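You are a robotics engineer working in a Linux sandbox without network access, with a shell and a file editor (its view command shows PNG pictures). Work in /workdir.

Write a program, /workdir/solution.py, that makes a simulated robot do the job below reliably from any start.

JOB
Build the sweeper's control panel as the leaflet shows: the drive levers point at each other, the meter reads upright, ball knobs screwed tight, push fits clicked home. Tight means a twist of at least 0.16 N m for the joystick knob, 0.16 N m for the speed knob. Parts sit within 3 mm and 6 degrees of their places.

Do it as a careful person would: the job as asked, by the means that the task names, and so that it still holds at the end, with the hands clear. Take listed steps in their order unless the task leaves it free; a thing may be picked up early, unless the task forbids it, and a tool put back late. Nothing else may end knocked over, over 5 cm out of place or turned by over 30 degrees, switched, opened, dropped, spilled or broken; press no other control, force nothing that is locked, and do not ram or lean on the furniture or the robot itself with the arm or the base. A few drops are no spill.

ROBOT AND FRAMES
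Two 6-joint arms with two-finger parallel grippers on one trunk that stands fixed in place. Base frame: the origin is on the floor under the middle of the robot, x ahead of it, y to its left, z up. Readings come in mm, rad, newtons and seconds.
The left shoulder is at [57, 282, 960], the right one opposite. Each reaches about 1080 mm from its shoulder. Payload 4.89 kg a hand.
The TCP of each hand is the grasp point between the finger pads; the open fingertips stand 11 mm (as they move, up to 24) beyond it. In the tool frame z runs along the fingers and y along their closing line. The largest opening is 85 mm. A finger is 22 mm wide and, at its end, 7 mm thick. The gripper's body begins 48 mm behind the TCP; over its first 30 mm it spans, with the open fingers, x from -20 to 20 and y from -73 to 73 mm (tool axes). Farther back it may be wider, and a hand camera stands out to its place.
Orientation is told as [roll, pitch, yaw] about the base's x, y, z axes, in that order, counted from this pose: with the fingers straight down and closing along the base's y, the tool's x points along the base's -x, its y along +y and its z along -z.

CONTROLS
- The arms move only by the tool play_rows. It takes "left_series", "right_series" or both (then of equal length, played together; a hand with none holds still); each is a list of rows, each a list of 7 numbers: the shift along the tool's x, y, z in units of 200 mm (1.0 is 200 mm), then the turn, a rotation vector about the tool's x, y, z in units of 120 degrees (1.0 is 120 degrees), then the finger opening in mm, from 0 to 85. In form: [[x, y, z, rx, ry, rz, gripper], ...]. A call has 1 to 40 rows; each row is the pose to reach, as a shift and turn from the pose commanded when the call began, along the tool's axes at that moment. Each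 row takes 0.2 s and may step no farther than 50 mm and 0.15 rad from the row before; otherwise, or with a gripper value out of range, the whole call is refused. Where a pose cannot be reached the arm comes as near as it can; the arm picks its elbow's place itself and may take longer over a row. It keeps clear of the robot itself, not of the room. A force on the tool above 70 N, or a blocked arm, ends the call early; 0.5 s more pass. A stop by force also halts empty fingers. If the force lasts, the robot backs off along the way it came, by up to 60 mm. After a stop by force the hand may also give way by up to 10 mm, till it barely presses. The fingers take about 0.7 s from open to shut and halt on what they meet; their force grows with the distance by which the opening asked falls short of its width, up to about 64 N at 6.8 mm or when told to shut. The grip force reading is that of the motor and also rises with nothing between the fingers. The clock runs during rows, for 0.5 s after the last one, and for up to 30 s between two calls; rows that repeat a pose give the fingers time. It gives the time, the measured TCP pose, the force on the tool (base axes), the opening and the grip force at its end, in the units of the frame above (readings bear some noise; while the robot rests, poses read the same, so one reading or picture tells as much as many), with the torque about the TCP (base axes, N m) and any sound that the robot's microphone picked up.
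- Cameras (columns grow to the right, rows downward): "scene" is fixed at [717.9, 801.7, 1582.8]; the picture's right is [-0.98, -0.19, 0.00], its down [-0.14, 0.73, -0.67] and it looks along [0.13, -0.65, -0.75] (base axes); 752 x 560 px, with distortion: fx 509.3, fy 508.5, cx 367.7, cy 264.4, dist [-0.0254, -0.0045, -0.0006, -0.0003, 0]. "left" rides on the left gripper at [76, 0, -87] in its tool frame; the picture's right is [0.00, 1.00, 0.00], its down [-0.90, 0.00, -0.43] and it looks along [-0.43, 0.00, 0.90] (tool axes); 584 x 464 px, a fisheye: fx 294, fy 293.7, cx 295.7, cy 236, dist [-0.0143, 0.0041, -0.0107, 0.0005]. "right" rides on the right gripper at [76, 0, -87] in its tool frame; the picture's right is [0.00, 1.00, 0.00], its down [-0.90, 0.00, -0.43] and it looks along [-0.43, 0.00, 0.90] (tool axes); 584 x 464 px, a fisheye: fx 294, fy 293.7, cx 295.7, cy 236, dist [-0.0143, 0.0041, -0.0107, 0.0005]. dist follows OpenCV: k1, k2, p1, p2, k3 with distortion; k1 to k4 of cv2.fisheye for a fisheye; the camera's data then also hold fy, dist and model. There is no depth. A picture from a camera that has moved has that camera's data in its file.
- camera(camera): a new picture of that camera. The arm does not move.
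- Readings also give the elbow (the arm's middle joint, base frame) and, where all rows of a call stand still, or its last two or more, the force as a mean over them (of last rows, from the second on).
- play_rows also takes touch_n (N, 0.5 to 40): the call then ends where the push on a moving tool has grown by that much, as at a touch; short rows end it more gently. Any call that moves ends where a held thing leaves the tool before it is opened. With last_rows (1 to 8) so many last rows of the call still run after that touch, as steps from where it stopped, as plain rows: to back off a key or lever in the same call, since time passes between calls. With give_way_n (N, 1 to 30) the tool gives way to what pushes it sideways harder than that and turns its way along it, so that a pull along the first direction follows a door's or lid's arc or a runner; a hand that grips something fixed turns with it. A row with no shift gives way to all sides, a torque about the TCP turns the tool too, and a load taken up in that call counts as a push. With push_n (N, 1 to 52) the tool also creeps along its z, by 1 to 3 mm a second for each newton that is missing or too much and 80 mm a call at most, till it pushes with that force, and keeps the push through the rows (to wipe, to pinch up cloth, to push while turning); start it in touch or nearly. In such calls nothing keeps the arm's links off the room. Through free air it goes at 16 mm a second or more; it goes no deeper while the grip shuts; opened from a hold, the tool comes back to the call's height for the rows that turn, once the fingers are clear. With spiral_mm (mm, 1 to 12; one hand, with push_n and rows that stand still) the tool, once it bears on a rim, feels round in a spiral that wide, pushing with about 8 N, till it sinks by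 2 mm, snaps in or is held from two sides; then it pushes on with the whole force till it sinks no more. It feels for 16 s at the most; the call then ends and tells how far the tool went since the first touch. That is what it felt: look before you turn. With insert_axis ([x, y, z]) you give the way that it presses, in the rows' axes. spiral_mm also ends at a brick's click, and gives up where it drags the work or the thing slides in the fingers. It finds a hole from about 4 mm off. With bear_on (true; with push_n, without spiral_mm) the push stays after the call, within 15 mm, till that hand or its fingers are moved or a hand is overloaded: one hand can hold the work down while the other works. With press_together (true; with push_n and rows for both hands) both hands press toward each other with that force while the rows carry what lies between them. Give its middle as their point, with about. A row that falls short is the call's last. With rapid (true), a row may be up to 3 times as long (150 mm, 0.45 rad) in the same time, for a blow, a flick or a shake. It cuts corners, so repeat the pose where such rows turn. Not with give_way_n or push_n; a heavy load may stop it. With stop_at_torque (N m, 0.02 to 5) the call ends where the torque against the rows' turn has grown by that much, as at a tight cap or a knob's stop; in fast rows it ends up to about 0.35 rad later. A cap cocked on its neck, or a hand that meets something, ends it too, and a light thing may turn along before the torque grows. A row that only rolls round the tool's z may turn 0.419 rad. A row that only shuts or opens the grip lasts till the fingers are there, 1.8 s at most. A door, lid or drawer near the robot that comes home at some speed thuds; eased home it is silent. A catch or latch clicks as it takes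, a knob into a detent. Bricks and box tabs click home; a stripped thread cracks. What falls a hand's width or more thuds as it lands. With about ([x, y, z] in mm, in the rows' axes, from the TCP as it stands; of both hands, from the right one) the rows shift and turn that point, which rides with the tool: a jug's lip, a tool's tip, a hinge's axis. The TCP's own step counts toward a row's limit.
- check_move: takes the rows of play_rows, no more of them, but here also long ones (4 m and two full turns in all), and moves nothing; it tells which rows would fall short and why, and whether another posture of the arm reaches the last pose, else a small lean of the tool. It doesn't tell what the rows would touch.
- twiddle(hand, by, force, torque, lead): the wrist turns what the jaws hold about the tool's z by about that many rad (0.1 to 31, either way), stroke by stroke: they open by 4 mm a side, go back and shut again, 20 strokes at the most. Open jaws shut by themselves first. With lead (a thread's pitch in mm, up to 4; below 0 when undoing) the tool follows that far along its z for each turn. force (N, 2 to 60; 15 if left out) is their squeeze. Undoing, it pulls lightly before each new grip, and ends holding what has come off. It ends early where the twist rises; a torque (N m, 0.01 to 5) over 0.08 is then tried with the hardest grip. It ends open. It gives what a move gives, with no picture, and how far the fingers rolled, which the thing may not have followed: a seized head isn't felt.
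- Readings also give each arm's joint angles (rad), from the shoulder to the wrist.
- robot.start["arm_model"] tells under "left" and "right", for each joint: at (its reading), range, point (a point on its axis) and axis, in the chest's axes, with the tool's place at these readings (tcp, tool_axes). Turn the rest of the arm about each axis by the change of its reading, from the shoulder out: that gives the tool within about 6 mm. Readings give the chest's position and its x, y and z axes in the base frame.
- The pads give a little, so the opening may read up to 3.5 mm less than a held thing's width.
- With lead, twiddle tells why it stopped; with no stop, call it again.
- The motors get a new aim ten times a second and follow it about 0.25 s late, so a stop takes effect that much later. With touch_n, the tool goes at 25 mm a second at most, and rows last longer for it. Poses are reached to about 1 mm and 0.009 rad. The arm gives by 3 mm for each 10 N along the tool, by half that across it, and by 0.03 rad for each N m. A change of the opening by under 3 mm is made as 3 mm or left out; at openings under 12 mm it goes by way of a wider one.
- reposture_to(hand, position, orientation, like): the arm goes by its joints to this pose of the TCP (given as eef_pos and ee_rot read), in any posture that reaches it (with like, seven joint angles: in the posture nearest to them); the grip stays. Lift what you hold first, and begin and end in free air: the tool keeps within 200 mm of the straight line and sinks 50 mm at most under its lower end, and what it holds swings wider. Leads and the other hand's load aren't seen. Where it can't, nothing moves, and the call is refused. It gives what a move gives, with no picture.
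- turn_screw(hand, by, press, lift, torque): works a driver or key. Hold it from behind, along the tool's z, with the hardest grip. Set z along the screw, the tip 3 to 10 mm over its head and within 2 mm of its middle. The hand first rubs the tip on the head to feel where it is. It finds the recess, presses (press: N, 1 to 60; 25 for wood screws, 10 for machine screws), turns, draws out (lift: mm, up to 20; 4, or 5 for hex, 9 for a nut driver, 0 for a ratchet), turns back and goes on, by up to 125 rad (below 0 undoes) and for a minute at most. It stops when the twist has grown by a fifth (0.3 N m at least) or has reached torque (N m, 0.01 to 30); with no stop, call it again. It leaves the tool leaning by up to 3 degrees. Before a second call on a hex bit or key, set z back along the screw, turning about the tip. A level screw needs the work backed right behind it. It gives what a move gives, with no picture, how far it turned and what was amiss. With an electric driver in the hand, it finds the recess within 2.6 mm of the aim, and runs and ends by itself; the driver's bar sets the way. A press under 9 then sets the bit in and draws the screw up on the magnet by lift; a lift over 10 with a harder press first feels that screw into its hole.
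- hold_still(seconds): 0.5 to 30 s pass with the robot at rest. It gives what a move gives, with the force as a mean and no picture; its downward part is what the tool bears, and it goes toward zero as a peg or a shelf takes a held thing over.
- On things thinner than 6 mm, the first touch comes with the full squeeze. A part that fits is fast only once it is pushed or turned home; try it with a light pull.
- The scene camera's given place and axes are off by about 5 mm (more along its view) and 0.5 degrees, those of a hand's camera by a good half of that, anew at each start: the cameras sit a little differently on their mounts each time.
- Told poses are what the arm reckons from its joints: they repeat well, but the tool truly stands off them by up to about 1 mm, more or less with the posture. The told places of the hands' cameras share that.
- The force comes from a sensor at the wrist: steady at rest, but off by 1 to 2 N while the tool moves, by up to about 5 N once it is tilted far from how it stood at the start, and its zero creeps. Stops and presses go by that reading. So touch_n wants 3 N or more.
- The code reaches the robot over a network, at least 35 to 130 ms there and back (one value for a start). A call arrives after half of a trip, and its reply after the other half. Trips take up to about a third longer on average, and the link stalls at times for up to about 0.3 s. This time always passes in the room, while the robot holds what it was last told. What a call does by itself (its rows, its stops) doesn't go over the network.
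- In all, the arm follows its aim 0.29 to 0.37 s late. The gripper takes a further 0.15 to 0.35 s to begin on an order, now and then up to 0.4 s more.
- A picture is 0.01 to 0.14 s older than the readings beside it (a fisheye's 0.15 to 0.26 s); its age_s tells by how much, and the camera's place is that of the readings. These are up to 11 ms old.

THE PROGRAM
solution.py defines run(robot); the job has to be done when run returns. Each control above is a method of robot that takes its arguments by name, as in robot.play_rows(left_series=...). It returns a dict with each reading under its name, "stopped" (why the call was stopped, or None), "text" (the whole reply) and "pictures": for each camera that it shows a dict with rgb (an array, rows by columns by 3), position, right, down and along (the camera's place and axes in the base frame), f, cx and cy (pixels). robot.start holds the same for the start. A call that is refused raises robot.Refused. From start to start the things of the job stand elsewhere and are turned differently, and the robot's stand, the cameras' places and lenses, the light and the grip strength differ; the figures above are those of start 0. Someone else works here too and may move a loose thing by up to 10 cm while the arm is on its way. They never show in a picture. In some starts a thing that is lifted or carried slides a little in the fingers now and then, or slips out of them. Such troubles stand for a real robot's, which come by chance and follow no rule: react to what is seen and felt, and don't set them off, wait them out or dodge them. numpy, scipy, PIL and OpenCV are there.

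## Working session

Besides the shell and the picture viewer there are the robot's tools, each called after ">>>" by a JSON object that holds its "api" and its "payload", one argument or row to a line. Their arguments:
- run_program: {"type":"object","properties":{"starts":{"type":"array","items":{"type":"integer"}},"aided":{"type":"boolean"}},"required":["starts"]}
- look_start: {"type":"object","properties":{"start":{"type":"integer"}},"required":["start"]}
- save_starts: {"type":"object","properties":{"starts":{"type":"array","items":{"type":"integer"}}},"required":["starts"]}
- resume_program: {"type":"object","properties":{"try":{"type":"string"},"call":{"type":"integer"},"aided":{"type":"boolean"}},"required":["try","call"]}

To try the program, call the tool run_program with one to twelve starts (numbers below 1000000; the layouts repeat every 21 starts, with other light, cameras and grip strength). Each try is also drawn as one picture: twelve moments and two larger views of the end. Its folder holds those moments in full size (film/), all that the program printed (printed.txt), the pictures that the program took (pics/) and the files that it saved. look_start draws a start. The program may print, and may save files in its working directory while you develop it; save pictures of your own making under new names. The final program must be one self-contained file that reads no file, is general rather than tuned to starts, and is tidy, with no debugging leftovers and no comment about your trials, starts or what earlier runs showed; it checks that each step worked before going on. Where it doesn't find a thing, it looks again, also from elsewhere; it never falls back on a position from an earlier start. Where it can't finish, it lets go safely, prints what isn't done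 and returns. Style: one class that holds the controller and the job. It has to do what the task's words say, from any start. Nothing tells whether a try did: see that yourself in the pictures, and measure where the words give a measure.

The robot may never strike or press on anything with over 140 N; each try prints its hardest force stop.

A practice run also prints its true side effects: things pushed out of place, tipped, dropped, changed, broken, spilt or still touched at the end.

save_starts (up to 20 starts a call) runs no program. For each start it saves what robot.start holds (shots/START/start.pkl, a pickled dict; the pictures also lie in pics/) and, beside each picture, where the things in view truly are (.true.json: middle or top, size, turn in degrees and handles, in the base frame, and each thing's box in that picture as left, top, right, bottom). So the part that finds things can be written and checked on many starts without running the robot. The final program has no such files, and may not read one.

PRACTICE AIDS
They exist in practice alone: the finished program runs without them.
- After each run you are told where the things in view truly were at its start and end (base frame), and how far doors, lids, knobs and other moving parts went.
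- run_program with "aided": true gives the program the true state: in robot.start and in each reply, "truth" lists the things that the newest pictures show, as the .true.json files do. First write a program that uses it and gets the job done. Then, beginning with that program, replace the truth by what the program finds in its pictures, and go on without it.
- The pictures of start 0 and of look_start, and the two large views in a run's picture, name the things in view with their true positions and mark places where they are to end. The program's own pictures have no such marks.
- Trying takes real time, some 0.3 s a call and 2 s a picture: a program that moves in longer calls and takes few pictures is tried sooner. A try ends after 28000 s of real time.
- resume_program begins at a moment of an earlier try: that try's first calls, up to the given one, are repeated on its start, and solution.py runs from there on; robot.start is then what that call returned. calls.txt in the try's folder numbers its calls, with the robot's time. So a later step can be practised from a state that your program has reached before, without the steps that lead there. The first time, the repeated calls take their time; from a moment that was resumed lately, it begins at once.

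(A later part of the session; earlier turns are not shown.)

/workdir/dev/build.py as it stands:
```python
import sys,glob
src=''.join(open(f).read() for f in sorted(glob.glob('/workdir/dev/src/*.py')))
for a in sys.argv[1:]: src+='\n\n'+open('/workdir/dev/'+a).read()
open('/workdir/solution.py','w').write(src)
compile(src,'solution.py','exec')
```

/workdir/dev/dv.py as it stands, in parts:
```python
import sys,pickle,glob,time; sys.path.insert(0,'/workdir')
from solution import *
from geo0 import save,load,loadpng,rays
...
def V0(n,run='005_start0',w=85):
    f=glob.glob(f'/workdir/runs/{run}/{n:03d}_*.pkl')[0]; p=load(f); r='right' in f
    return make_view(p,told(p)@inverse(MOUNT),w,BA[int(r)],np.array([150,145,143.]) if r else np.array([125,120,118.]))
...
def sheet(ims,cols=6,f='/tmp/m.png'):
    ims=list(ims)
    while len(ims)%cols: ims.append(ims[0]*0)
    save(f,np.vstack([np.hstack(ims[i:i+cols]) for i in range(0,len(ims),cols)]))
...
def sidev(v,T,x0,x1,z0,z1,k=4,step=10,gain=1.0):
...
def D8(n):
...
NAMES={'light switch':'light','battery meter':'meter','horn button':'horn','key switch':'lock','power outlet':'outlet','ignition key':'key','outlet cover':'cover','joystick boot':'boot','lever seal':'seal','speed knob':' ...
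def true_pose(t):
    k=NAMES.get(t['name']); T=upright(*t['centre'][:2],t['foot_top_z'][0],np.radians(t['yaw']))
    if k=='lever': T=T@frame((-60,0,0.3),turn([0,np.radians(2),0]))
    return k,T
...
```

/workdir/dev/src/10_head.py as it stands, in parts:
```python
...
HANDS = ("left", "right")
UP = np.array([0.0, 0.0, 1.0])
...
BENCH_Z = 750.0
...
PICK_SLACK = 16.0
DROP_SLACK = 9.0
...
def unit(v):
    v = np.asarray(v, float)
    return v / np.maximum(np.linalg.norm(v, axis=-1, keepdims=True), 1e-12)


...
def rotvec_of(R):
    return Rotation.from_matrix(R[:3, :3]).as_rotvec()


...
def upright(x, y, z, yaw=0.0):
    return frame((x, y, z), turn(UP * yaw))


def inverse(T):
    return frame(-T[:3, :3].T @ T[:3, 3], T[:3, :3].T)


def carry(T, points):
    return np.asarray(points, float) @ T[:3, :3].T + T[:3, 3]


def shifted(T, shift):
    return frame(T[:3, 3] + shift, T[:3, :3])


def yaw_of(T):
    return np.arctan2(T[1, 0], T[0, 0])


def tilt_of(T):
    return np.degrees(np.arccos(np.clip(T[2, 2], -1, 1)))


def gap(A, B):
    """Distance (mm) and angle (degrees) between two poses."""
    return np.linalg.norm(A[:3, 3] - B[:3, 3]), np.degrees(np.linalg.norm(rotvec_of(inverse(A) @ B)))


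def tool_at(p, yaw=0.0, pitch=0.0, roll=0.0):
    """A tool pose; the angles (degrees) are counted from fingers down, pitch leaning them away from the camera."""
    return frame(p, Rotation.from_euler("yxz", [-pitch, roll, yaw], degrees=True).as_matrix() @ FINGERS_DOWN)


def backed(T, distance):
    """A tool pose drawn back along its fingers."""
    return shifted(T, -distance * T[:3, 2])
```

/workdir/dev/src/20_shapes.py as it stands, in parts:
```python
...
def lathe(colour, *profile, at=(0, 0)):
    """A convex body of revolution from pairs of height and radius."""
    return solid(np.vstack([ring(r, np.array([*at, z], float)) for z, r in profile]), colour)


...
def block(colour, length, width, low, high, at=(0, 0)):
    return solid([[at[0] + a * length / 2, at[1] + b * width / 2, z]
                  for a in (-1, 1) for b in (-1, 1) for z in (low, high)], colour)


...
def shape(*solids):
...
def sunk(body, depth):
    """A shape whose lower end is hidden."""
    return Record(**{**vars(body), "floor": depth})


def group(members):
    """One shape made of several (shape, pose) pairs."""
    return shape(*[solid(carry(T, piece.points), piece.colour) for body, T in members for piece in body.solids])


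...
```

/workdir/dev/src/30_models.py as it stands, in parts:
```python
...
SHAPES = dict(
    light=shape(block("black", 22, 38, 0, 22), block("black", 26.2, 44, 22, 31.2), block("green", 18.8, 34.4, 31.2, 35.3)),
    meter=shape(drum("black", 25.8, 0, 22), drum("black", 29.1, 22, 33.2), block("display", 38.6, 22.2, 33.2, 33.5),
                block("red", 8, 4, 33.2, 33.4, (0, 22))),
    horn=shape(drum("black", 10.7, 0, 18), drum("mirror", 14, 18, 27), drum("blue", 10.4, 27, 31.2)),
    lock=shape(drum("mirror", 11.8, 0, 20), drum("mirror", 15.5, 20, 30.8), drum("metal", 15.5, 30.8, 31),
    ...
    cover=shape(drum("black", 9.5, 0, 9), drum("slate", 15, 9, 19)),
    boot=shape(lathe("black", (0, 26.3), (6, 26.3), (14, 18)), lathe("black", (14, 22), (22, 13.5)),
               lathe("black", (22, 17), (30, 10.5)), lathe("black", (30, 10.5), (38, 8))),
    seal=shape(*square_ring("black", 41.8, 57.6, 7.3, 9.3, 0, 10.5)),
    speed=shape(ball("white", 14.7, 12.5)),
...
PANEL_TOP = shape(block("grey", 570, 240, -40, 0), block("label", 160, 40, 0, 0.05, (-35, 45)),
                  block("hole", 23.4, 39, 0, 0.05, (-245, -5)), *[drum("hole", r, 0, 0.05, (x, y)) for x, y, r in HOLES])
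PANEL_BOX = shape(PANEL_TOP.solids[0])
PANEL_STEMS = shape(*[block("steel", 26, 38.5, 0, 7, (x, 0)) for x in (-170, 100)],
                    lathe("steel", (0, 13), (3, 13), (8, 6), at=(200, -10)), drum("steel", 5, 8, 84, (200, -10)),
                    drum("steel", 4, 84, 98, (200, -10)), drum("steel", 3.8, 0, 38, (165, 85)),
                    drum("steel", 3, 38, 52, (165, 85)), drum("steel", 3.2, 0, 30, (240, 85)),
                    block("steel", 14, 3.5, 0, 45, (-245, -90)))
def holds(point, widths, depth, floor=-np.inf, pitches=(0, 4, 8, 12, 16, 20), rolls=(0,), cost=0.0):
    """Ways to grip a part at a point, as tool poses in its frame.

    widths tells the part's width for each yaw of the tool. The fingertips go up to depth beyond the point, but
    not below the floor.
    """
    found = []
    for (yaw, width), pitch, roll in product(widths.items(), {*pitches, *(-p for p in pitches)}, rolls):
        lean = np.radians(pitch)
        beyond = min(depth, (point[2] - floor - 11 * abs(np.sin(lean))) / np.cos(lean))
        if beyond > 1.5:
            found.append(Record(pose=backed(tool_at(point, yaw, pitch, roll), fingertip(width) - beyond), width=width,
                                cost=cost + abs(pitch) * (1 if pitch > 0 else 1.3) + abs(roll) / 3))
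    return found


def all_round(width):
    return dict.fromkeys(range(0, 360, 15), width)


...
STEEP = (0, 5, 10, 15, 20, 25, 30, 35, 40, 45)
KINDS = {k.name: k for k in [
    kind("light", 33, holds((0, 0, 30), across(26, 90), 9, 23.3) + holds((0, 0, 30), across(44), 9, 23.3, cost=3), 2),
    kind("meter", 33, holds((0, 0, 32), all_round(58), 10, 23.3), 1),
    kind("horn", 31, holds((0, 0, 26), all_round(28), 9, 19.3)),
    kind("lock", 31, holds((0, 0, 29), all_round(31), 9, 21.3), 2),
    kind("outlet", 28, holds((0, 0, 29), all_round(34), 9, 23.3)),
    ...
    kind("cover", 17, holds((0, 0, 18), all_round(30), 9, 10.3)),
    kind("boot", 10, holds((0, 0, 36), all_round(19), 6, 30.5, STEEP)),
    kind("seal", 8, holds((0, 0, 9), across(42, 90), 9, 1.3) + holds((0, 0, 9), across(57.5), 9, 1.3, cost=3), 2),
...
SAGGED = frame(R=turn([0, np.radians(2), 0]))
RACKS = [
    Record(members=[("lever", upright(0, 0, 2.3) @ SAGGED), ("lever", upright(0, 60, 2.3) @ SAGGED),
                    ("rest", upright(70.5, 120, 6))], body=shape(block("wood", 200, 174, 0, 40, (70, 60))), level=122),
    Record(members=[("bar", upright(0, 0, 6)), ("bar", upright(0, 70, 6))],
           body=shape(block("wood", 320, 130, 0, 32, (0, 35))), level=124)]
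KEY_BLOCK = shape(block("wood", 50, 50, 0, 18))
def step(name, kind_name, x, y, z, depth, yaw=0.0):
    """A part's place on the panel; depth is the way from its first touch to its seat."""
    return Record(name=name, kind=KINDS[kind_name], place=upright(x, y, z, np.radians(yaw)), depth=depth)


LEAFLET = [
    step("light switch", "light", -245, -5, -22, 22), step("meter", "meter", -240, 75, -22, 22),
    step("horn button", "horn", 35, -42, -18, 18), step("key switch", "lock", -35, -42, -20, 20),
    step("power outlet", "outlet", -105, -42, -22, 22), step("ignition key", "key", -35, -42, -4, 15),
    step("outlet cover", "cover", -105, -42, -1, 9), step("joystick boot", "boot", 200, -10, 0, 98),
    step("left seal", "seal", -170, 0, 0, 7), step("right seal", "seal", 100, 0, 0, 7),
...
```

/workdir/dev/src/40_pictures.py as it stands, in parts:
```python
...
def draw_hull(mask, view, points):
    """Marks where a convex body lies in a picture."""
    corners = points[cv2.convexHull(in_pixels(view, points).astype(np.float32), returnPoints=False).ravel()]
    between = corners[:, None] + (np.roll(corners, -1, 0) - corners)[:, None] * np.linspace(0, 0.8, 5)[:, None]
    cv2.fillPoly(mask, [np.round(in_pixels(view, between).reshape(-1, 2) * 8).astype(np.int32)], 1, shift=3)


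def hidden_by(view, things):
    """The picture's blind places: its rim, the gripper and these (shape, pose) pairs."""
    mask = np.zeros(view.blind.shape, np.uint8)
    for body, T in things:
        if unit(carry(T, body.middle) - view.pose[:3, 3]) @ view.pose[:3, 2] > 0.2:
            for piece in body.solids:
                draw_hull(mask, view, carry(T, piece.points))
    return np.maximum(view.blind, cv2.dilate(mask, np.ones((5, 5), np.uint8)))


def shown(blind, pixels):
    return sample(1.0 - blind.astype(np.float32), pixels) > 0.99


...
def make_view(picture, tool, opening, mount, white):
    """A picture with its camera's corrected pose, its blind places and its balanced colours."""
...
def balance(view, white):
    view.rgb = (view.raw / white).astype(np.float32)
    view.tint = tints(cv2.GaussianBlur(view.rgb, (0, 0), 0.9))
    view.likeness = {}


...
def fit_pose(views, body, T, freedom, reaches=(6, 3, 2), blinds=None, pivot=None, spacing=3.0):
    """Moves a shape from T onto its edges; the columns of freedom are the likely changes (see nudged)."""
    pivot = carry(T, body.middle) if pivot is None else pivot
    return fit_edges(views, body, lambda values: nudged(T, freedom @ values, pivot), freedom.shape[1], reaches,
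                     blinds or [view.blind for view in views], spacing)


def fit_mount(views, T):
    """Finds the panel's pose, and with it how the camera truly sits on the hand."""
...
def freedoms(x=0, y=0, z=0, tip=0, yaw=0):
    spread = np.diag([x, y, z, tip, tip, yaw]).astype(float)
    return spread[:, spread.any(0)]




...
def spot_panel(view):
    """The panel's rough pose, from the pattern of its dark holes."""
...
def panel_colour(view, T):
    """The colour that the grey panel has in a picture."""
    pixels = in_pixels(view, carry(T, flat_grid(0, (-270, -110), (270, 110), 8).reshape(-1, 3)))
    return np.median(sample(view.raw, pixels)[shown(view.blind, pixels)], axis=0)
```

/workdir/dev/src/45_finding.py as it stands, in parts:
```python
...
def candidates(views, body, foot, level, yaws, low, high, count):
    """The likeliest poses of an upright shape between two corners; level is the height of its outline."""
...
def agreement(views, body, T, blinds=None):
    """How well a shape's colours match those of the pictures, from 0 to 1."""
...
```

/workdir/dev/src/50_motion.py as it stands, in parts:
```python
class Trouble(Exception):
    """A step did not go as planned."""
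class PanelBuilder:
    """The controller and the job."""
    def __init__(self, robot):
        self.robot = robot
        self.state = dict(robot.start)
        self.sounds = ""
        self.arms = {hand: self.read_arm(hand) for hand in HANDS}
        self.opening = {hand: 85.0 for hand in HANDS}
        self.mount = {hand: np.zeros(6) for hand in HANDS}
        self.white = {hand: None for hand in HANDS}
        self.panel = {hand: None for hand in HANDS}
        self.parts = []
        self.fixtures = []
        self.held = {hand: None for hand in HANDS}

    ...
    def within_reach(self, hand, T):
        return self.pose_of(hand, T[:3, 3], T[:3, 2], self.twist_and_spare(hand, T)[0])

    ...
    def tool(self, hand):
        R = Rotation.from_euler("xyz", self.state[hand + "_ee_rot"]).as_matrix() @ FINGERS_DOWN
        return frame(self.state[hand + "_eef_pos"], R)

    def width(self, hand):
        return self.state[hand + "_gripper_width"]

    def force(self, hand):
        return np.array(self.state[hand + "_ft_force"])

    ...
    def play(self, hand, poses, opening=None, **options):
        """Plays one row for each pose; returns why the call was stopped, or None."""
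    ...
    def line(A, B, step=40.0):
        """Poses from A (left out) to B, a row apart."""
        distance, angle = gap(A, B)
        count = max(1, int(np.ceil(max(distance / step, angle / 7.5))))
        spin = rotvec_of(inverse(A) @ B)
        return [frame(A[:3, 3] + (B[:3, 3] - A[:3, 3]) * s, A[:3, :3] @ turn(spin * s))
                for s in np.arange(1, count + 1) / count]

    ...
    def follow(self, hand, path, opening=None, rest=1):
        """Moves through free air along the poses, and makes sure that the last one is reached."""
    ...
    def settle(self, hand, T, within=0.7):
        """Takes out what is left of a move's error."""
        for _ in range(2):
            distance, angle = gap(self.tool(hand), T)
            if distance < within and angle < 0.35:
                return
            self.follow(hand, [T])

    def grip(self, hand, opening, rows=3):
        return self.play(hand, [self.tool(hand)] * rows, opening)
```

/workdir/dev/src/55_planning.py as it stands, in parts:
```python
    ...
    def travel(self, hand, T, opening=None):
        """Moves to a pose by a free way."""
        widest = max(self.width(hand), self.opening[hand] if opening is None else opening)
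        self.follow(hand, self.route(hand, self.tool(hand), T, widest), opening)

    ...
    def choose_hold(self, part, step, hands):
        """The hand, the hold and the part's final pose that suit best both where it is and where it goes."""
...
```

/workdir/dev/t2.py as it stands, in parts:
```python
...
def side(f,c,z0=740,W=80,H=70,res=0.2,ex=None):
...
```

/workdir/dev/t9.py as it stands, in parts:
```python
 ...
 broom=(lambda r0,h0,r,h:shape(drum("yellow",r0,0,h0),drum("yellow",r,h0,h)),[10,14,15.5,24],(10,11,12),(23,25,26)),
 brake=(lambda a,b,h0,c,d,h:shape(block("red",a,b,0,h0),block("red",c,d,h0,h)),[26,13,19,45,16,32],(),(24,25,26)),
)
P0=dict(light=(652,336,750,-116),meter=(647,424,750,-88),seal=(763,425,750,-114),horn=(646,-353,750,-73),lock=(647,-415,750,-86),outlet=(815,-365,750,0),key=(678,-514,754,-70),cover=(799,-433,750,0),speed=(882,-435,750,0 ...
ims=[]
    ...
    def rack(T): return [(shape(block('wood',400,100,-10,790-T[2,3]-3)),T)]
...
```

```bash
cd /workdir/dev; cat > src/60_seeing.py <<'E'

    # ------------------------------------------------------------ seeing

    def look(self, hand):
        picture = self.robot.camera(camera=hand)["pictures"][hand]
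        return make_view(picture, self.tool(hand), self.width(hand), self.mount[hand], self.white[hand])

    def look_from(self, hand, x, y, z, yaw=0.0, pitch=0.0):
        """Takes a picture with open fingers; y and yaw are counted toward the hand's own side."""
        self.travel(hand, self.within_reach(hand, tool_at((x, y * SIDE[hand], z), yaw * SIDE[hand], pitch)), 85)
        return self.look(hand)

    def find_panel(self, hand):
        """Finds the panel and, by turning over it, how the hand's camera sits."""
        for x, y, z in (830, 150, 950), (760, 60, 1020), (860, 250, 1020):
            views = [self.look_from(hand, x, y, z)]
            rough = spot_panel(views[0])
            self.white[hand] = panel_colour(views[0], rough)
            balance(views[0], self.white[hand])
            if fit_mount(views, rough)[0].support > 0.6:
                self.panel[hand] = rough
                break
        else:
            raise Trouble("the panel is not to be seen")
        x, y = carry(rough, (-SIDE[hand] * 80, -10, 0))[:2] * (1, SIDE[hand])
        views += [self.look_from(hand, x - 20, y + 70, 950, -100), self.look_from(hand, x - 20, y + 70, 950, 90),
                  self.look_from(hand, x, y, 865)]
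        fit, self.mount[hand] = fit_mount(views, rough)
        self.panel[hand] = fit.pose
        return views

    def blinds(self, hand, views, part, T):
        """For each view what hides a part at a pose, or could be taken for it."""
        body, masks = part.kind.body, []
        things = [(PANEL_STEMS, self.panel[hand])] + [
            (other.kind.body, self.pose_now(other)) for other in self.parts if other is not part]
        for view in views:
            eye = view.pose[:3, 3]
            distance = np.linalg.norm(carry(T, body.middle) - eye)
            masks.append(hidden_by(view, things, lambda colour, points: colour in body.colours
                                   or np.linalg.norm(points.mean(0) - eye) < distance))
        return masks

    def pose_now(self, part):
        return self.tool(part.hand) @ part.in_hand if part.state == "held" else part.pose

    @staticmethod
    def sightings(views, kind, low, high, count=4):
        """Where parts of a kind stand on the bench between two corners, each with its merit."""
        body, found = sunk(kind.body, kind.hidden), []
        yaws = np.radians(np.arange(-180, 0, 15)) if kind.fold and kind.name != "lock" else [-np.pi / 2]
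        for rough in candidates(views, body, BENCH_Z + kind.foot, kind.level, yaws, low, high, count):
            fit = fit_pose(views, body, rough, freedoms(4, 4, tip=3 * (kind.foot > 0), yaw=6 * (len(yaws) > 1)))
            merit = fit.support * min(1, fit.seen / 25) * min(1, 0.45 + agreement(views, body, fit.pose))
            found.append(Record(kind=kind, pose=fit.pose, merit=merit))
        return found

    def find_rack(self, views, rack, low, high):
        """Finds a rack by what stands in it."""
        whole = sunk(group([(SHAPES[name], T) for name, T in rack.members]), 42)
        pair = group([(SHAPES[name], T) for name, T in rack.members[:2]])
        fits = [fit_pose(views, whole, rough, freedoms(6, 6, yaw=3), (12, 6, 3, 2), spacing=6.0) for rough in
                candidates(views, pair, BENCH_Z, rack.level, np.radians(np.arange(-135, -44, 3)), low, high, 4)]
        best = max(fits, key=lambda fit: fit.support * fit.seen, default=None)
        if best is None or best.support < 0.45:
            return False
        self.fixtures.append((rack.body, best.pose))
        self.parts += [Record(kind=KINDS[name], pose=best.pose @ T, state="racked") for name, T in rack.members]
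        return True

    def missing(self):
        """The kinds of loose parts that have not been found, once for each part."""
        kinds = [step.kind for step in LEAFLET]
        for part in self.parts:
            kinds.remove(part.kind)
        return [kind for kind in kinds if kind.name not in ("lever", "rest", "bar")]

    def find_loose(self, views, low, high):
        """Enters the missing parts that these pictures show."""
        kinds = {kind.name: kind for kind in self.missing()}.values()
        found = [sighting for kind in kinds for sighting in self.sightings(views, kind, low, high)]
        for sighting in sorted(found, key=lambda sighting: -sighting.merit):
            taken = any(gap(sighting.pose, part.pose)[0] < 22 for part in self.parts)
            if sighting.merit > 0.45 and not taken and any(kind is sighting.kind for kind in self.missing()):
                self.parts.append(Record(kind=sighting.kind, pose=sighting.pose, state="loose"))

    def survey(self, hand):
        """Finds the panel, the rack and the loose parts on a hand's side."""
        views = self.find_panel(hand)[:1]
        low, high = np.sort([(560, SIDE[hand] * 190), (1200, SIDE[hand] * 720)], axis=0)
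        for spots in RACK_LOOKS[hand]:
            views += [self.look_from(hand, *spot) for spot in spots]
            if self.find_rack(views, RACKS[hand], (700, low[1] - 250), (1350, high[1] + 250)):
                break
        views += [self.look_from(hand, *spot) for spot in BENCH_LOOKS[hand]]
        self.find_loose(views[1:], low, high)

    def measure(self, hand, part, views, spread=3.0):
        """Fits a part that stands free to the pictures; None if it is not there."""
        kind = part.kind
        body, blinds = sunk(kind.body, kind.hidden), self.blinds(hand, views, part, part.pose)
        pose = self.turned_right(views, kind, part.pose, blinds)
        freedom = freedoms(spread, spread, tip=2 * (kind.foot > 0), yaw=4 * (kind.fold > 0))
        fit = fit_pose(views, body, pose, freedom, (10, 5, 3, 2), blinds, carry(pose, (0, 0, kind.hidden)))
        fit.agreement = agreement(views, body, fit.pose, blinds)
        return fit

    @staticmethod
    def turned_right(views, kind, T, blinds):
        return T

    def measure_in_hand(self, hand, view):
        """Fits the held part to a picture."""
        part, R = self.held[hand], view.tool[:3, :3]
        T = view.tool @ part.in_hand
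        spin = T[:3, 0 if part.kind.name in ("rest", "bar") else 2] * 2 * (part.kind.fold > 0)
        freedom = np.block([[R * (1.5, 0.5, 0.7), np.zeros((3, 4))], [np.zeros((3, 3)), R * (0.5, 1.5, 0.5), spin[:, None]]])
        fit = fit_pose([view], part.kind.body, T, freedom, (10, 5, 3, 2), pivot=carry(T, part.hold.point))
        fit.agreement = agreement([view], part.kind.body, fit.pose)
        return fit

    def measure_panel(self, hand, view, near):
        """Fits the panel to a picture; the result is at its best near the given point."""
        things = [(PANEL_STEMS, self.panel[hand])] + [(part.kind.body, self.pose_now(part)) for part in self.parts]
        return fit_pose([view], PANEL_TOP, self.panel[hand], freedoms(1.5, 1.5, yaw=0.3), (5, 3, 2),
                        [hidden_by(view, things)], near, 4.0)
E
python - <<'E'
s=open('src/40_pictures.py').read()
a=s.index('def hidden_by'); b=s.index('def shown')
s=s[:a]+'''def hidden_by(view, things, counts=lambda colour, points: True):
    """The picture's blind places: its rim, the gripper and what counts of these (shape, pose) pairs."""
    mask = np.zeros(view.blind.shape, np.uint8)
    for body, T in things:
        for piece in body.solids:
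            points = carry(T, piece.points)
            if unit(points.mean(0) - view.pose[:3, 3]) @ view.pose[:3, 2] > 0.3 and counts(piece.colour, points):
                draw_hull(mask, view, points)
    return np.maximum(view.blind, cv2.dilate(mask, np.ones((5, 5), np.uint8)))


'''+s[b:]
open('src/40_pictures.py','w').write(s)
s=open('src/30_models.py').read()
s=s.replace('''RACKS = [
    Record(''','''RACKS = dict(
    left=Record(''').replace('''    Record(members=[("bar"''','''    right=Record(members=[("bar"''').replace("level=124)]","level=124))")
s=s.replace("width=width,\n","width=width,\n                                point=point,\n")
s+='''
# Viewpoints, as x, y toward the hand's side, z, yaw and pitch.
RACK_LOOKS = dict(left=[[(980, 440, 1020, 0, 20), (850, 430, 990)], [(900, 300, 1050, 20, 25), (880, 580, 1050, -15, 25)]],
                  right=[[(980, 230, 1000, 0, 30), (940, 430, 960, 0, 10)], [(900, 100, 1030, 0, 35), (900, 350, 1050, 0, 30)]])
BENCH_LOOKS = dict(left=[(740, 400, 920)], right=[(820, 500, 920), (740, 380, 920)])
'''
open('src/30_models.py','w').write(s)
s=open('src/10_head.py').read()
s=s.replace('UP = np','SIDE = dict(left=1, right=-1)\nUP = np')
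open('src/10_head.py','w').write(s)
s=open('src/50_motion.py').read()
s=s.replace("self.white = {hand: None for hand in HANDS}","self.white = {hand: np.full(3, 128.0) for hand in HANDS}")
open('src/50_motion.py','w').write(s)
E
cat > src/70_job.py <<'E'

    # ------------------------------------------------------------ picking up

    def park(self, hand):
        self.travel(hand, tool_at((540, 520 * SIDE[hand], 1050)), 85)

    def take_turn(self, hand):
        """Gets the other hand out of the way."""
        for other in HANDS:
            if other != hand and gap(self.tool(other), tool_at((540, 520 * SIDE[other], 1050)))[0] > 20:
                self.park(other)

    def slide(self, hand, T, touch=8.0):
        """Moves straight to a pose and stops at a touch; tells whether it got there."""
        return not self.play(hand, self.line(self.tool(hand), T, 5.0) + [T], touch_n=touch)

    def pick_up(self, part, step):
        plan = self.choose_hold(part, step, [HANDS[int(part.pose[1, 3] < 0)]])
        if plan is None:
            raise Trouble("no hold suits it")
        hand, hold = plan.hand, plan.hold
        standoff = self.standoff(part.kind, hold)
        self.take_turn(hand)
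        self.travel(hand, backed(part.pose @ hold.pose, standoff), hold.width + PICK_SLACK)
        fit = self.measure(hand, part, [self.look(hand)])
        if fit.support < 0.4:
            raise Trouble("it is not where it was")
        part.pose = fit.pose
        self.settle(hand, backed(part.pose @ hold.pose, standoff), 1.5)
        if not self.slide(hand, part.pose @ hold.pose):
            raise Trouble("the fingers met something on their way to it")
        self.settle(hand, part.pose @ hold.pose)
        self.grip(hand, hold.width - 9)
        if not -5 < self.width(hand) - hold.width < 2.5:
            raise Trouble(f"the fingers closed to {self.width(hand):.0f} mm on it")
        part.state, part.hand, part.hold, self.held[hand] = "held", hand, hold, part
        part.in_hand = inverse(self.tool(hand)) @ part.pose
        part.in_hand[1, 3] -= carry(part.in_hand, hold.point)[1]
        self.slide(hand, shifted(self.tool(hand), UP * (part.kind.hidden + 10)), 20.0)
        return plan

    def let_go(self, hand):
        part = self.held[hand]
        part.pose, part.state, self.held[hand] = self.pose_now(part), "fitted", None
        self.grip(hand, part.hold.width + DROP_SLACK)
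        away = backed(self.tool(hand), self.standoff(part.kind, part.hold))
        self.slide(hand, self.within_reach(hand, away), 12.0)
E
cat > h_dev.py <<'E'
import pickle, traceback, time
np.set_printoptions(precision=1,suppress=True,linewidth=200)
def show(T): return np.r_[T[:3,3],np.degrees(yaw_of(T)),tilt_of(T)].round(1)
def rel(A,B):
    D=inverse(A)@B; return np.r_[D[:3,3],np.degrees(rotvec_of(D))].round(1)
class Dev(PanelBuilder):
    tag=''; n=0; loud=False; fits=[]
    def look(self,hand):
        v=super().look(hand); self.n+=1; v.n=self.n
        pickle.dump(dict(hand=hand,tag=self.tag,raw=v.raw,told=v.told,dist=v.dist,focal=v.focal,centre=v.centre,tool=v.tool,width=self.width(hand),mount=self.mount[hand],white=self.white[hand],panel=self.panel[hand],
            parts=[(p.kind.name,self.pose_now(p),p.state) for p in self.parts]),open(f'v{self.n:03d}.pkl','wb'))
        return v
    def note(self,what,name,v,f,T0):
        print(f'   {what} v{v.n} d={rel(T0,f.pose)} seen {f.seen} s {f.support:.2f} a {getattr(f,"agreement",0):.2f}')
        self.fits.append((what,name,v.n,f.pose,T0)); pickle.dump(self.fits,open('fits.pkl','wb'))
    def measure(self,hand,part,views,*a,**k):
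        f=super().measure(hand,part,views,*a,**k); self.note('measure',part.kind.name,views[-1],f,part.pose); return f
    def measure_in_hand(self,hand,view):
        T=view.tool@self.held[hand].in_hand; f=super().measure_in_hand(hand,view); self.note('inhand',self.held[hand].kind.name,view,f,T); return f
    def measure_panel(self,hand,view,near):
        f=super().measure_panel(hand,view,near); P=self.panel[hand]; print(f'   panel d={carry(inverse(P),carry(f.pose@inverse(P),near))-carry(inverse(P),near)} yaw {rel(P,f.pose)[5]} seen {f.seen} s {f.support:.2f}'); return f
    def call(self,control,**a):
        r=super().call(control,**a)
        extra=[l for l in r['text'].splitlines() if not l.startswith(('left_','right_','chest','time'))]
        h=a.get('hand') or ('left' if 'left_series' in a else 'right'); opts={k:(np.round(v,2) if not isinstance(v,str) else v) for k,v in a.items() if 'series' not in k and k!='hand'}
        if extra or self.loud:
            where=rel(self.goal,self.pose_now(self.held[h])) if self.held[h] and getattr(self,'goal',None) is not None else ''
            print(f'   [{r["time"]:.0f}] {control[:4]} {opts} {where} F {self.force(h)} M {np.round(np.array(r[h+"_ft_torque"])*10,1)} w {self.width(h)} g {r[h+"_grip_force"]} {extra}')
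        return r
E
cat > h_exp1.py <<'E'
def run(robot):
    b=Dev(robot)
    for h in HANDS:
        b.take_turn(h); b.survey(h); print(h,show(b.panel[h]),b.mount[h])
    for p in b.parts: print(p.kind.name,show(p.pose))
    for st in LEAFLET:
        b.tag=st.name; b.goal=None; print('==',st.name,round(b.state['time']))
        c=sorted([q for q in b.parts if q.kind is st.kind and q.state in('loose','racked')],key=lambda q:q.pose[0,3])
        if not c: continue
        part=c[0]; h=HANDS[int(part.pose[1,3]<0)]
        try:
            plan=b.pick_up(part,st); print('   picked tilt',round(180-tilt_of(b.tool(h))),'w',b.width(h),plan.hold.width)
            b.travel(h,shifted(plan.goal,UP*(st.depth+12))@inverse(part.in_hand))
            v=b.look(h); f=b.measure_in_hand(h,v)
            if f.support>0.4: part.in_hand=inverse(v.tool)@f.pose
            elif b.width(h)<plan.hold.width-6: raise Trouble('lost')
            P=b.measure_panel(h,v,plan.goal[:3,3]).pose
            goal=b.goal=P@inverse(b.panel[h])@plan.goal
            at=lambda z: shifted(goal,UP*z)@inverse(part.in_hand)
            b.settle(h,at(st.depth+6),0.4); b.loud=True
            b.play(h,[b.tool(h)]*2)
            b.slide(h,at(-8),5.0)
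            axis=[float(x) for x in -b.tool(h)[2,:3]]
            if st.kind.name in('speed','joystick'):
                b.play(h,[b.tool(h)]*3,push_n=8,spiral_mm=3,insert_axis=axis); b.look(h)
                b.call('twiddle',hand=h,by=25,force=25,torque=0.25,lead=1.25); b.look(h)
            else:
                b.play(h,[b.tool(h)]*3,push_n=45,spiral_mm=4,insert_axis=axis)
                b.play(h,[b.tool(h)]*2)
                b.play(h,[shifted(b.tool(h),UP*1.0)]*3)
            b.loud=False; b.let_go(h)
            v=b.look(h); T=part.pose
            f=fit_pose([v],sunk(part.kind.body,max(790-T[2,3],0)),T,freedoms(1,1,4,1,2*(part.kind.fold>0)),(10,5,3,2)); b.note('after',part.kind.name,v,f,goal); part.pose=f.pose
        except (Trouble,robot.Refused) as e:
            b.loud=False; print('   TROUBLE',e)
            if b.held[h]: return
            b.grip(h,b.width(h)+10); b.follow(h,[b.within_reach(h,backed(b.tool(h),40))])
    for h in HANDS: b.park(h)
E
python build.py h_dev.py h_exp1.py; cat > t14.py <<'E'
from dv import *
import sys
for n in range(21,33):
    d=D8(n); b=PanelBuilder(Record(start=d.start)); t0=time.time()
    for h,(ri,li) in dict(left=((0,3,4),(3,4,5)),right=((6,9,10),(9,10,11,12))).items():
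        low, high = np.sort([(560, SIDE[h] * 190), (1200, SIDE[h] * 720)], axis=0)
        ok=b.find_rack([d.views[i] for i in ri],RACKS[h],(700, low[1] - 250), (1350, high[1] + 250)); b.find_loose([d.views[i] for i in li],low,high)
    tr=[true_pose(t) for t in d.truth if t['name'] in NAMES]
    err={k:min([np.linalg.norm(T[:2,3]-p.pose[:2,3]) for p in b.parts if p.kind.name==k],default=99) for k,T in tr}
    print(n,len(b.parts),[k.name for k in b.missing()],{k:round(e,1) for k,e in err.items() if e>2},round(time.time()-t0,1))
E
python t14.py
```

```text
21 19 [] {'lever': np.float64(2.5), 'boot': np.float64(799.8)} 7.7
22 19 [] {'boot': np.float64(808.6), 'bar': np.float64(2.3), 'key': np.float64(2.5)} 6.1
23 19 [] {'boot': np.float64(794.8), 'horn': np.float64(957.3)} 5.9
24 19 [] {'lever': np.float64(2.4), 'boot': np.float64(783.7), 'key': np.float64(2.1), 'outlet': np.float64(818.3)} 6.0
25 19 [] {'lever': np.float64(2.3), 'boot': np.float64(1119.9), 'rest': np.float64(2.4), 'meter': np.float64(2.1)} 6.3
26 19 [] {'boot': np.float64(983.8)} 5.9
27 19 [] {'lever': np.float64(2.1), 'boot': np.float64(1140.7)} 6.6
28 19 [] {'boot': np.float64(3.6)} 6.1
29 19 [] {'boot': np.float64(1124.5)} 6.0
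30 19 [] {'lever': np.float64(2.2), 'boot': np.float64(1135.3)} 6.2
31 19 [] {'boot': np.float64(906.0), 'bar': np.float64(2.2), 'key': np.float64(2.4), 'cover': np.float64(2.1)} 7.1
32 19 [] {'boot': np.float64(716.5), 'bar': np.float64(2.7), 'outlet': np.float64(2.0)} 6.6
```

```bash
cd /workdir/dev; cat > t10.py <<'E'
from dv import *
def sv(v,c,z0,z1,k=7,g=3,h=35):
    eye=v.pose[:3,3]; a=np.arctan2(c[1]-eye[1],c[0]-eye[0])-np.pi/2
    return sidev(v,upright(*c,750,a),-h,h,z0,z1,k,5,gain=g)
T=upright(794,-562,750)
vs=[V0(n) for n in (29,27,23)]
ims=[sv(v,(794,-562.5),-20,50) for v in vs]
sheet(ims,3)
E
python t10.py
```

```text
(no output)
```

View /tmp/m.png

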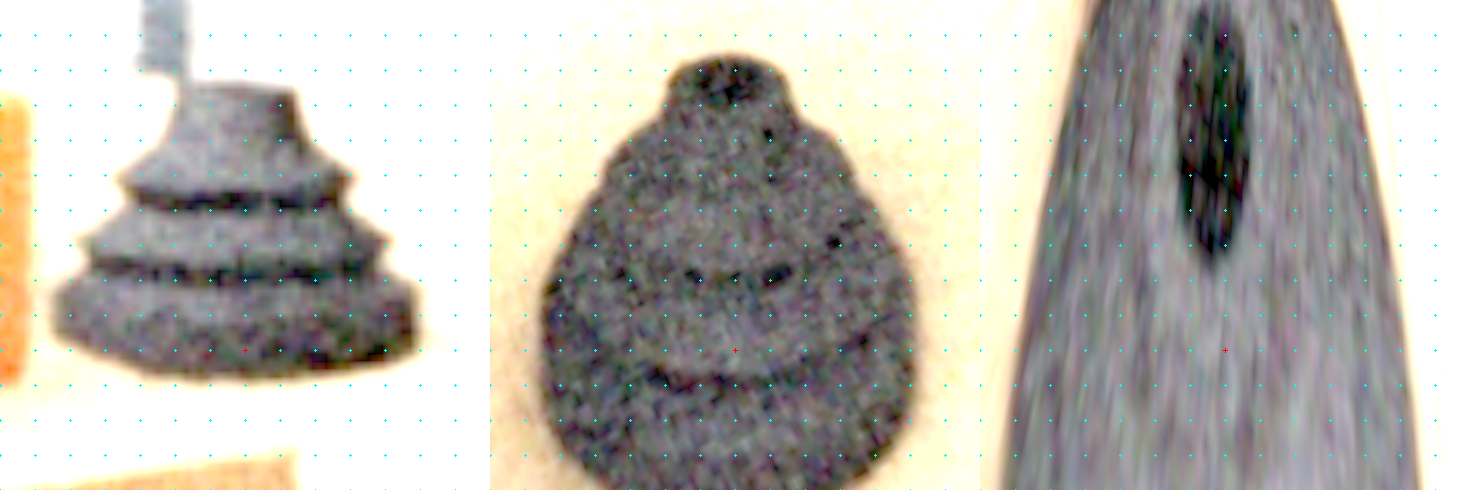

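```bash
cd /workdir/dev; python - <<'E'
s=open('t9.py').read()
s=s.replace(" brake=(lambda"," boot=(lambda r0,h0,r1,h1,r2,h2,r3,h3,r4,h4:shape(lathe('black',(0,r0),(h0,r0),(11,19)),lathe('black',(11,19),(h1,r1),(20,14.5)),lathe('black',(20,14.5),(h2,r2),(h3,r3)),lathe('black',(h3,r3),(h4,r4))),[26.2,6,21.5,14,16.3,23,10,28,8,37],(10,11,12),(23,27,29)),\n brake=(lambda").replace("P0=dict(","P0=dict(boot=(794,-562.5,750,0),")
open('t9.py','w').write(s)
s=open('dv.py').read()
s=s.replace("from solution import *","exec(''.join(open(f).read() for f in sorted(glob.glob('/workdir/dev/src/*.py'))))")
open('dv.py','w').write(s)
E
python t9.py boot
```

```text
boot
  support [0.73 0.81] 9 p [27.0, 7.3, 22.9, 16.5, 17.9, 25.0, 11.4, 29.5, 8.7, 37.6] sd [0.1, 0.3, 0.2, 0.4, 0.2, 0.4, 1.3, 1.9, 0.5, 0.5]
```

```bash
cd /workdir/dev; python - <<'E'
s=open('src/30_models.py').read()
a=s.index('    boot=shape('); b=s.index('    seal=shape(')
s=s[:a]+'''    boot=shape(lathe("black", (0, 26.9), (7.2, 26.9), (11, 19)), lathe("black", (11, 19), (16.3, 22.8), (20, 14.5)),
               lathe("black", (20, 14.5), (24.8, 17.8), (29.5, 11)), lathe("black", (29.5, 11), (37.6, 8.6))),
'''+s[b:]
s=s.replace('holds((0, 0, 36), all_round(19), 6, 30.5, STEEP)','holds((0, 0, 36), all_round(21), 6, 30.5, STEEP)')
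open('src/30_models.py','w').write(s)
s=open('src/60_seeing.py').read()
a=s.index('    def find_loose'); b=s.index('    def measure(')
s=s[:a]+'''    def find_loose(self, views):
        """Enters the missing parts that these pictures show; views has a list of them for each hand."""
        kinds, found = {kind.name: kind for kind in self.missing()}.values(), []
        for hand, some in views.items():
            things = [(PANEL_BOX, self.panel[hand])] + [(part.kind.body, self.pose_now(part)) for part in self.parts]
            masked = [Record(**{**vars(view), "blind": hidden_by(view, things)}) for view in some]
            low, high = np.sort([(580, SIDE[hand] * -100), (1150, SIDE[hand] * 720)], axis=0)
            found += [sighting for kind in kinds for sighting in self.sightings(masked, kind, low, high)]
        for sighting in sorted(found, key=lambda sighting: -sighting.merit):
            taken = any(gap(sighting.pose, part.pose)[0] < 22 for part in self.parts)
            if sighting.merit > 0.45 and not taken and any(kind is sighting.kind for kind in self.missing()):
                self.parts.append(Record(kind=sighting.kind, pose=sighting.pose, state="loose", merit=sighting.merit))

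    def survey(self):
        """Finds the panel, the racks and the loose parts."""
        views = {}
        for hand in HANDS:
            self.take_turn(hand)
            views[hand] = self.find_panel(hand)[:1]
            low, high = np.sort([(700, SIDE[hand] * -60), (1350, SIDE[hand] * 800)], axis=0)
            for spots in RACK_LOOKS[hand]:
                views[hand] += [self.look_from(hand, *spot) for spot in spots]
                if self.find_rack(views[hand], RACKS[hand], low, high):
                    break
            views[hand] = views[hand][1:] + [self.look_from(hand, *spot) for spot in BENCH_LOOKS[hand]]
        self.find_loose(views)

'''+s[b:]
open('src/60_seeing.py','w').write(s)
s=open('h_exp1.py').read()
s=s.replace('''    for h in HANDS:
        b.take_turn(h); b.survey(h); print''','''    b.survey()
    for h in HANDS: print''')
open('h_exp1.py','w').write(s)
E
python build.py h_dev.py h_exp1.py; cat > t14.py <<'E'
from dv import *
import sys
for n in range(21,33):
    d=D8(n); b=PanelBuilder(Record(start=d.start)); t0=time.time(); b.panel=d.panel; vs={}
    for h,(ri,li) in dict(left=((0,3,4),(3,4,5)),right=((6,9,10),(9,10,11,12))).items():
        low, high = np.sort([(700, SIDE[h] * -60), (1350, SIDE[h] * 800)], axis=0)
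        ok=b.find_rack([d.views[i] for i in ri],RACKS[h],low,high); vs[h]=[d.views[i] for i in li]
    b.find_loose(vs)
    tr=[true_pose(t) for t in d.truth if t['name'] in NAMES]
    err={k:min([np.linalg.norm(T[:2,3]-p.pose[:2,3]) for p in b.parts if p.kind.name==k],default=99) for k,T in tr}
    print(n,len(b.parts),[k.name for k in b.missing()],{k:float(round(e,1)) for k,e in err.items() if e>3},[(p.kind.name,float(round(p.merit,2))) for p in b.parts if getattr(p,'merit',1)<0.65],round(time.time()-t0,1))
E
python t14.py
```

```text
21 19 [] {} [] 6.8
22 19 [] {} [('joystick', 0.65), ('brake', 0.64), ('outlet', 0.62)] 7.1
23 19 [] {} [] 7.3
24 19 [] {} [] 7.3
25 19 [] {} [('broom', 0.62)] 8.2
26 19 [] {} [] 7.8
27 19 [] {} [('brake', 0.61)] 7.8
28 19 [] {} [] 7.1
29 19 [] {} [('key', 0.62)] 7.1
30 19 [] {} [('light', 0.58)] 7.0
31 19 [] {} [('light', 0.62)] 8.3
32 19 [] {} [('light', 0.6)] 9.4
```

>>> {"api": "run_program", "payload": {
  "starts": [0]
}}

```text
start 0: the program ran to its end; ended at 219 s after 116 calls; force stops 0; side effects: none; picture: runs/009_start0/film.png
truly, at the start (base frame, mm): control panel middle [834.0, 6.0, 819.0], turned -87.0 degrees; drive lever middle [877.0, 469.0, 835.0], turned -85.0 degrees; lever seal middle [762.0, 515.0, 755.0], turned -98.0 degrees; drive lever middle [937.0, 474.0, 835.0], turned -85.0 degrees; lever seal middle [763.0, 425.0, 755.0], turned -114.0 degrees; joystick boot middle [794.0, -562.0, 769.0], turned -81.0 degrees; grab bar middle [1116.0, -186.0, 822.0], turned -86.0 degrees; grab bar middle [1046.0, -191.0, 822.0], turned -86.0 degrees; hand rest middle [998.0, 469.0, 812.0], turned -85.0 degrees; battery meter middle [682.0, 465.0, 767.0], turned -88.0 degrees;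 light switch middle [652.0, 336.0, 768.0], turned -116.0 degrees; horn button middle [646.0, -353.0, 766.0], turned -73.0 degrees; key switch middle [647.0, -415.0, 766.0], turned -86.0 degrees; ignition key middle [678.0, -514.0, 775.0], turned -70.0 degrees; power outlet middle [815.0, -365.0, 765.0], turned -91.0 degrees; outlet cover middle [799.0, -433.0, 760.0], turned -66.0 degrees
truly, at the end (base frame, mm): control panel middle [834.0, 6.0, 819.0], turned -87.0 degrees; drive lever middle [877.0, 469.0, 835.0], turned -85.0 degrees; lever seal middle [762.0, 515.0, 755.0], turned -98.0 degrees; drive lever middle [937.0, 474.0, 835.0], turned -85.0 degrees; lever seal middle [763.0, 425.0, 755.0], turned -114.0 degrees; joystick boot middle [794.0, -562.0, 769.0], turned -81.0 degrees; grab bar middle [1116.0, -186.0, 822.0], turned -86.0 degrees; grab bar middle [1046.0, -191.0, 822.0], turned -86.0 degrees; hand rest middle [998.0, 469.0, 812.0], turned -85.0 degrees; battery meter middle [896.0, 250.0, 783.0], turned -87.0 degrees; light switch middle [815.0, 250.0, 786.0], turned -87.0 degrees; horn button middle [794.0, -32.0, 789.0], turned -55.0 degrees; key switch middle [790.0, 38.0, 784.0], turned -83.0 degrees; ignition key middle [678.0, -514.0, 775.0], turned -70.0 degrees; power outlet middle [835.0, -362.0, 765.0], turned 137.0 degrees; outlet cover middle [799.0, -433.0, 760.0], turned -66.0 degrees
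xis': array([0., 0., 1.])} [ 0.7  1.1 -2.  -0.3 -0.1  0.5] F [-2.9 -1.6  3.3] M [ 1.6 -1.2 -0.1] w 32.0 g 53.5 ["right joints allow a turn about the tool's z of: [2.618, -3.316]", 'the right tool went since the first touch: [0.6, -0.1, -1.2]', 'heard: snap', 'stopped in row 3 (right hand): it sank and bears again, or is held from two sides; the commanded pose is now the measured one']
   [198] play {} [ 0.7  1.1 -2.  -0.3 -0.1  0.5] F [-3.6 -1.6  2.9] M [ 1.4 -1.3 -0.2] w 32.0 g 53.2 ["right joints allow a turn about the tool's z of: [2.618, -3.316]"]
   [200] play {} [ 0.7  1.1 -2.  -0.3 -0.1  0.5] F [-3.4 -1.5  1. ] M [ 1.9 -1.8 -0.1] w 32.0 g 53.5 ["right joints allow a turn about the tool's z of: [2.618, -3.316]"]
   [201] play {}  F [-0.4 -0.1  0.2] M [ 0.3 -0.4  0.1] w 40.3 g 0.1 ["right joints allow a turn about the tool's z of: [2.618, -3.316]"]
   [203] play {'touch_n': np.float64(12.0)}  F [ 0.   0.3 -0.2] M [-0.4 -0.1  0. ] w 40.3 g 0.0 ["right joints allow a turn about the tool's z of: [2.618, -3.316]"]
   after v27 d=[ 0.4  0.5 -1.5  0.1 -0.3  0.6] seen 76 s 0.47 a 0.00
== power outlet 203
   [209] play {}  F [-0.9 -0.1 -0.1] M [ 0.1 -1.5  0.3] w 50.6 g 0.1 ["right joints allow a turn about the tool's z of: [3.142, -2.967]"]
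   measure v28 d=[ 0.2 -0.3  0.   0.   0.   0. ] seen 114 s 0.69 a 0.94
   [211] play {'touch_n': np.float64(8.0)}  F [-0.8 -0.1  0. ] M [ 0.1 -1.3  0.2] w 50.6 g 0.1 ["right joints allow a turn about the tool's z of: [3.142, -2.967]"]
   [212] play {}  F [-0.2 -0.2 -0.3] M [ 0.5 -0.5  0.3] w 50.6 g 0.1 ["right joints allow a turn about the tool's z of: [3.142, -2.967]"]
   [213] play {}  F [0.2 0.2 0.3] M [0.  0.3 0.3] w 50.6 g 0.0 ["right joints allow a turn about the tool's z of: [3.142, -2.793]"]
   [215] play {}  F [-0.1  0.4  0.3] M [-0.1  0.   0.3] w 34.9 g 51.1 ["right joints allow a turn about the tool's z of: [3.142, -2.793]"]
   [216] play {'touch_n': np.float64(20.0)}  F [ 0.   0.1 -0.3] M [0.1 0.  0. ] w 34.9 g 50.8 ["right joints allow a turn about the tool's z of: [3.142, -2.793]"]
   picked tilt 0 w 34.9 34
   [218] play {}  F [ 0.8 -0.6 -0.2] M [1.  0.9 0.4] w 25.3 g 0.0 ["right joints allow a turn about the tool's z of: [3.142, -2.793]", 'heard: thud', 'stopped in row 7 (right hand): the held thing left the tool; the commanded pose is now the measured one']
   TROUBLE the right arm did not get through: stopped in row 7 (right hand): the held thing left the tool; the commanded pose is now the measured one
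```

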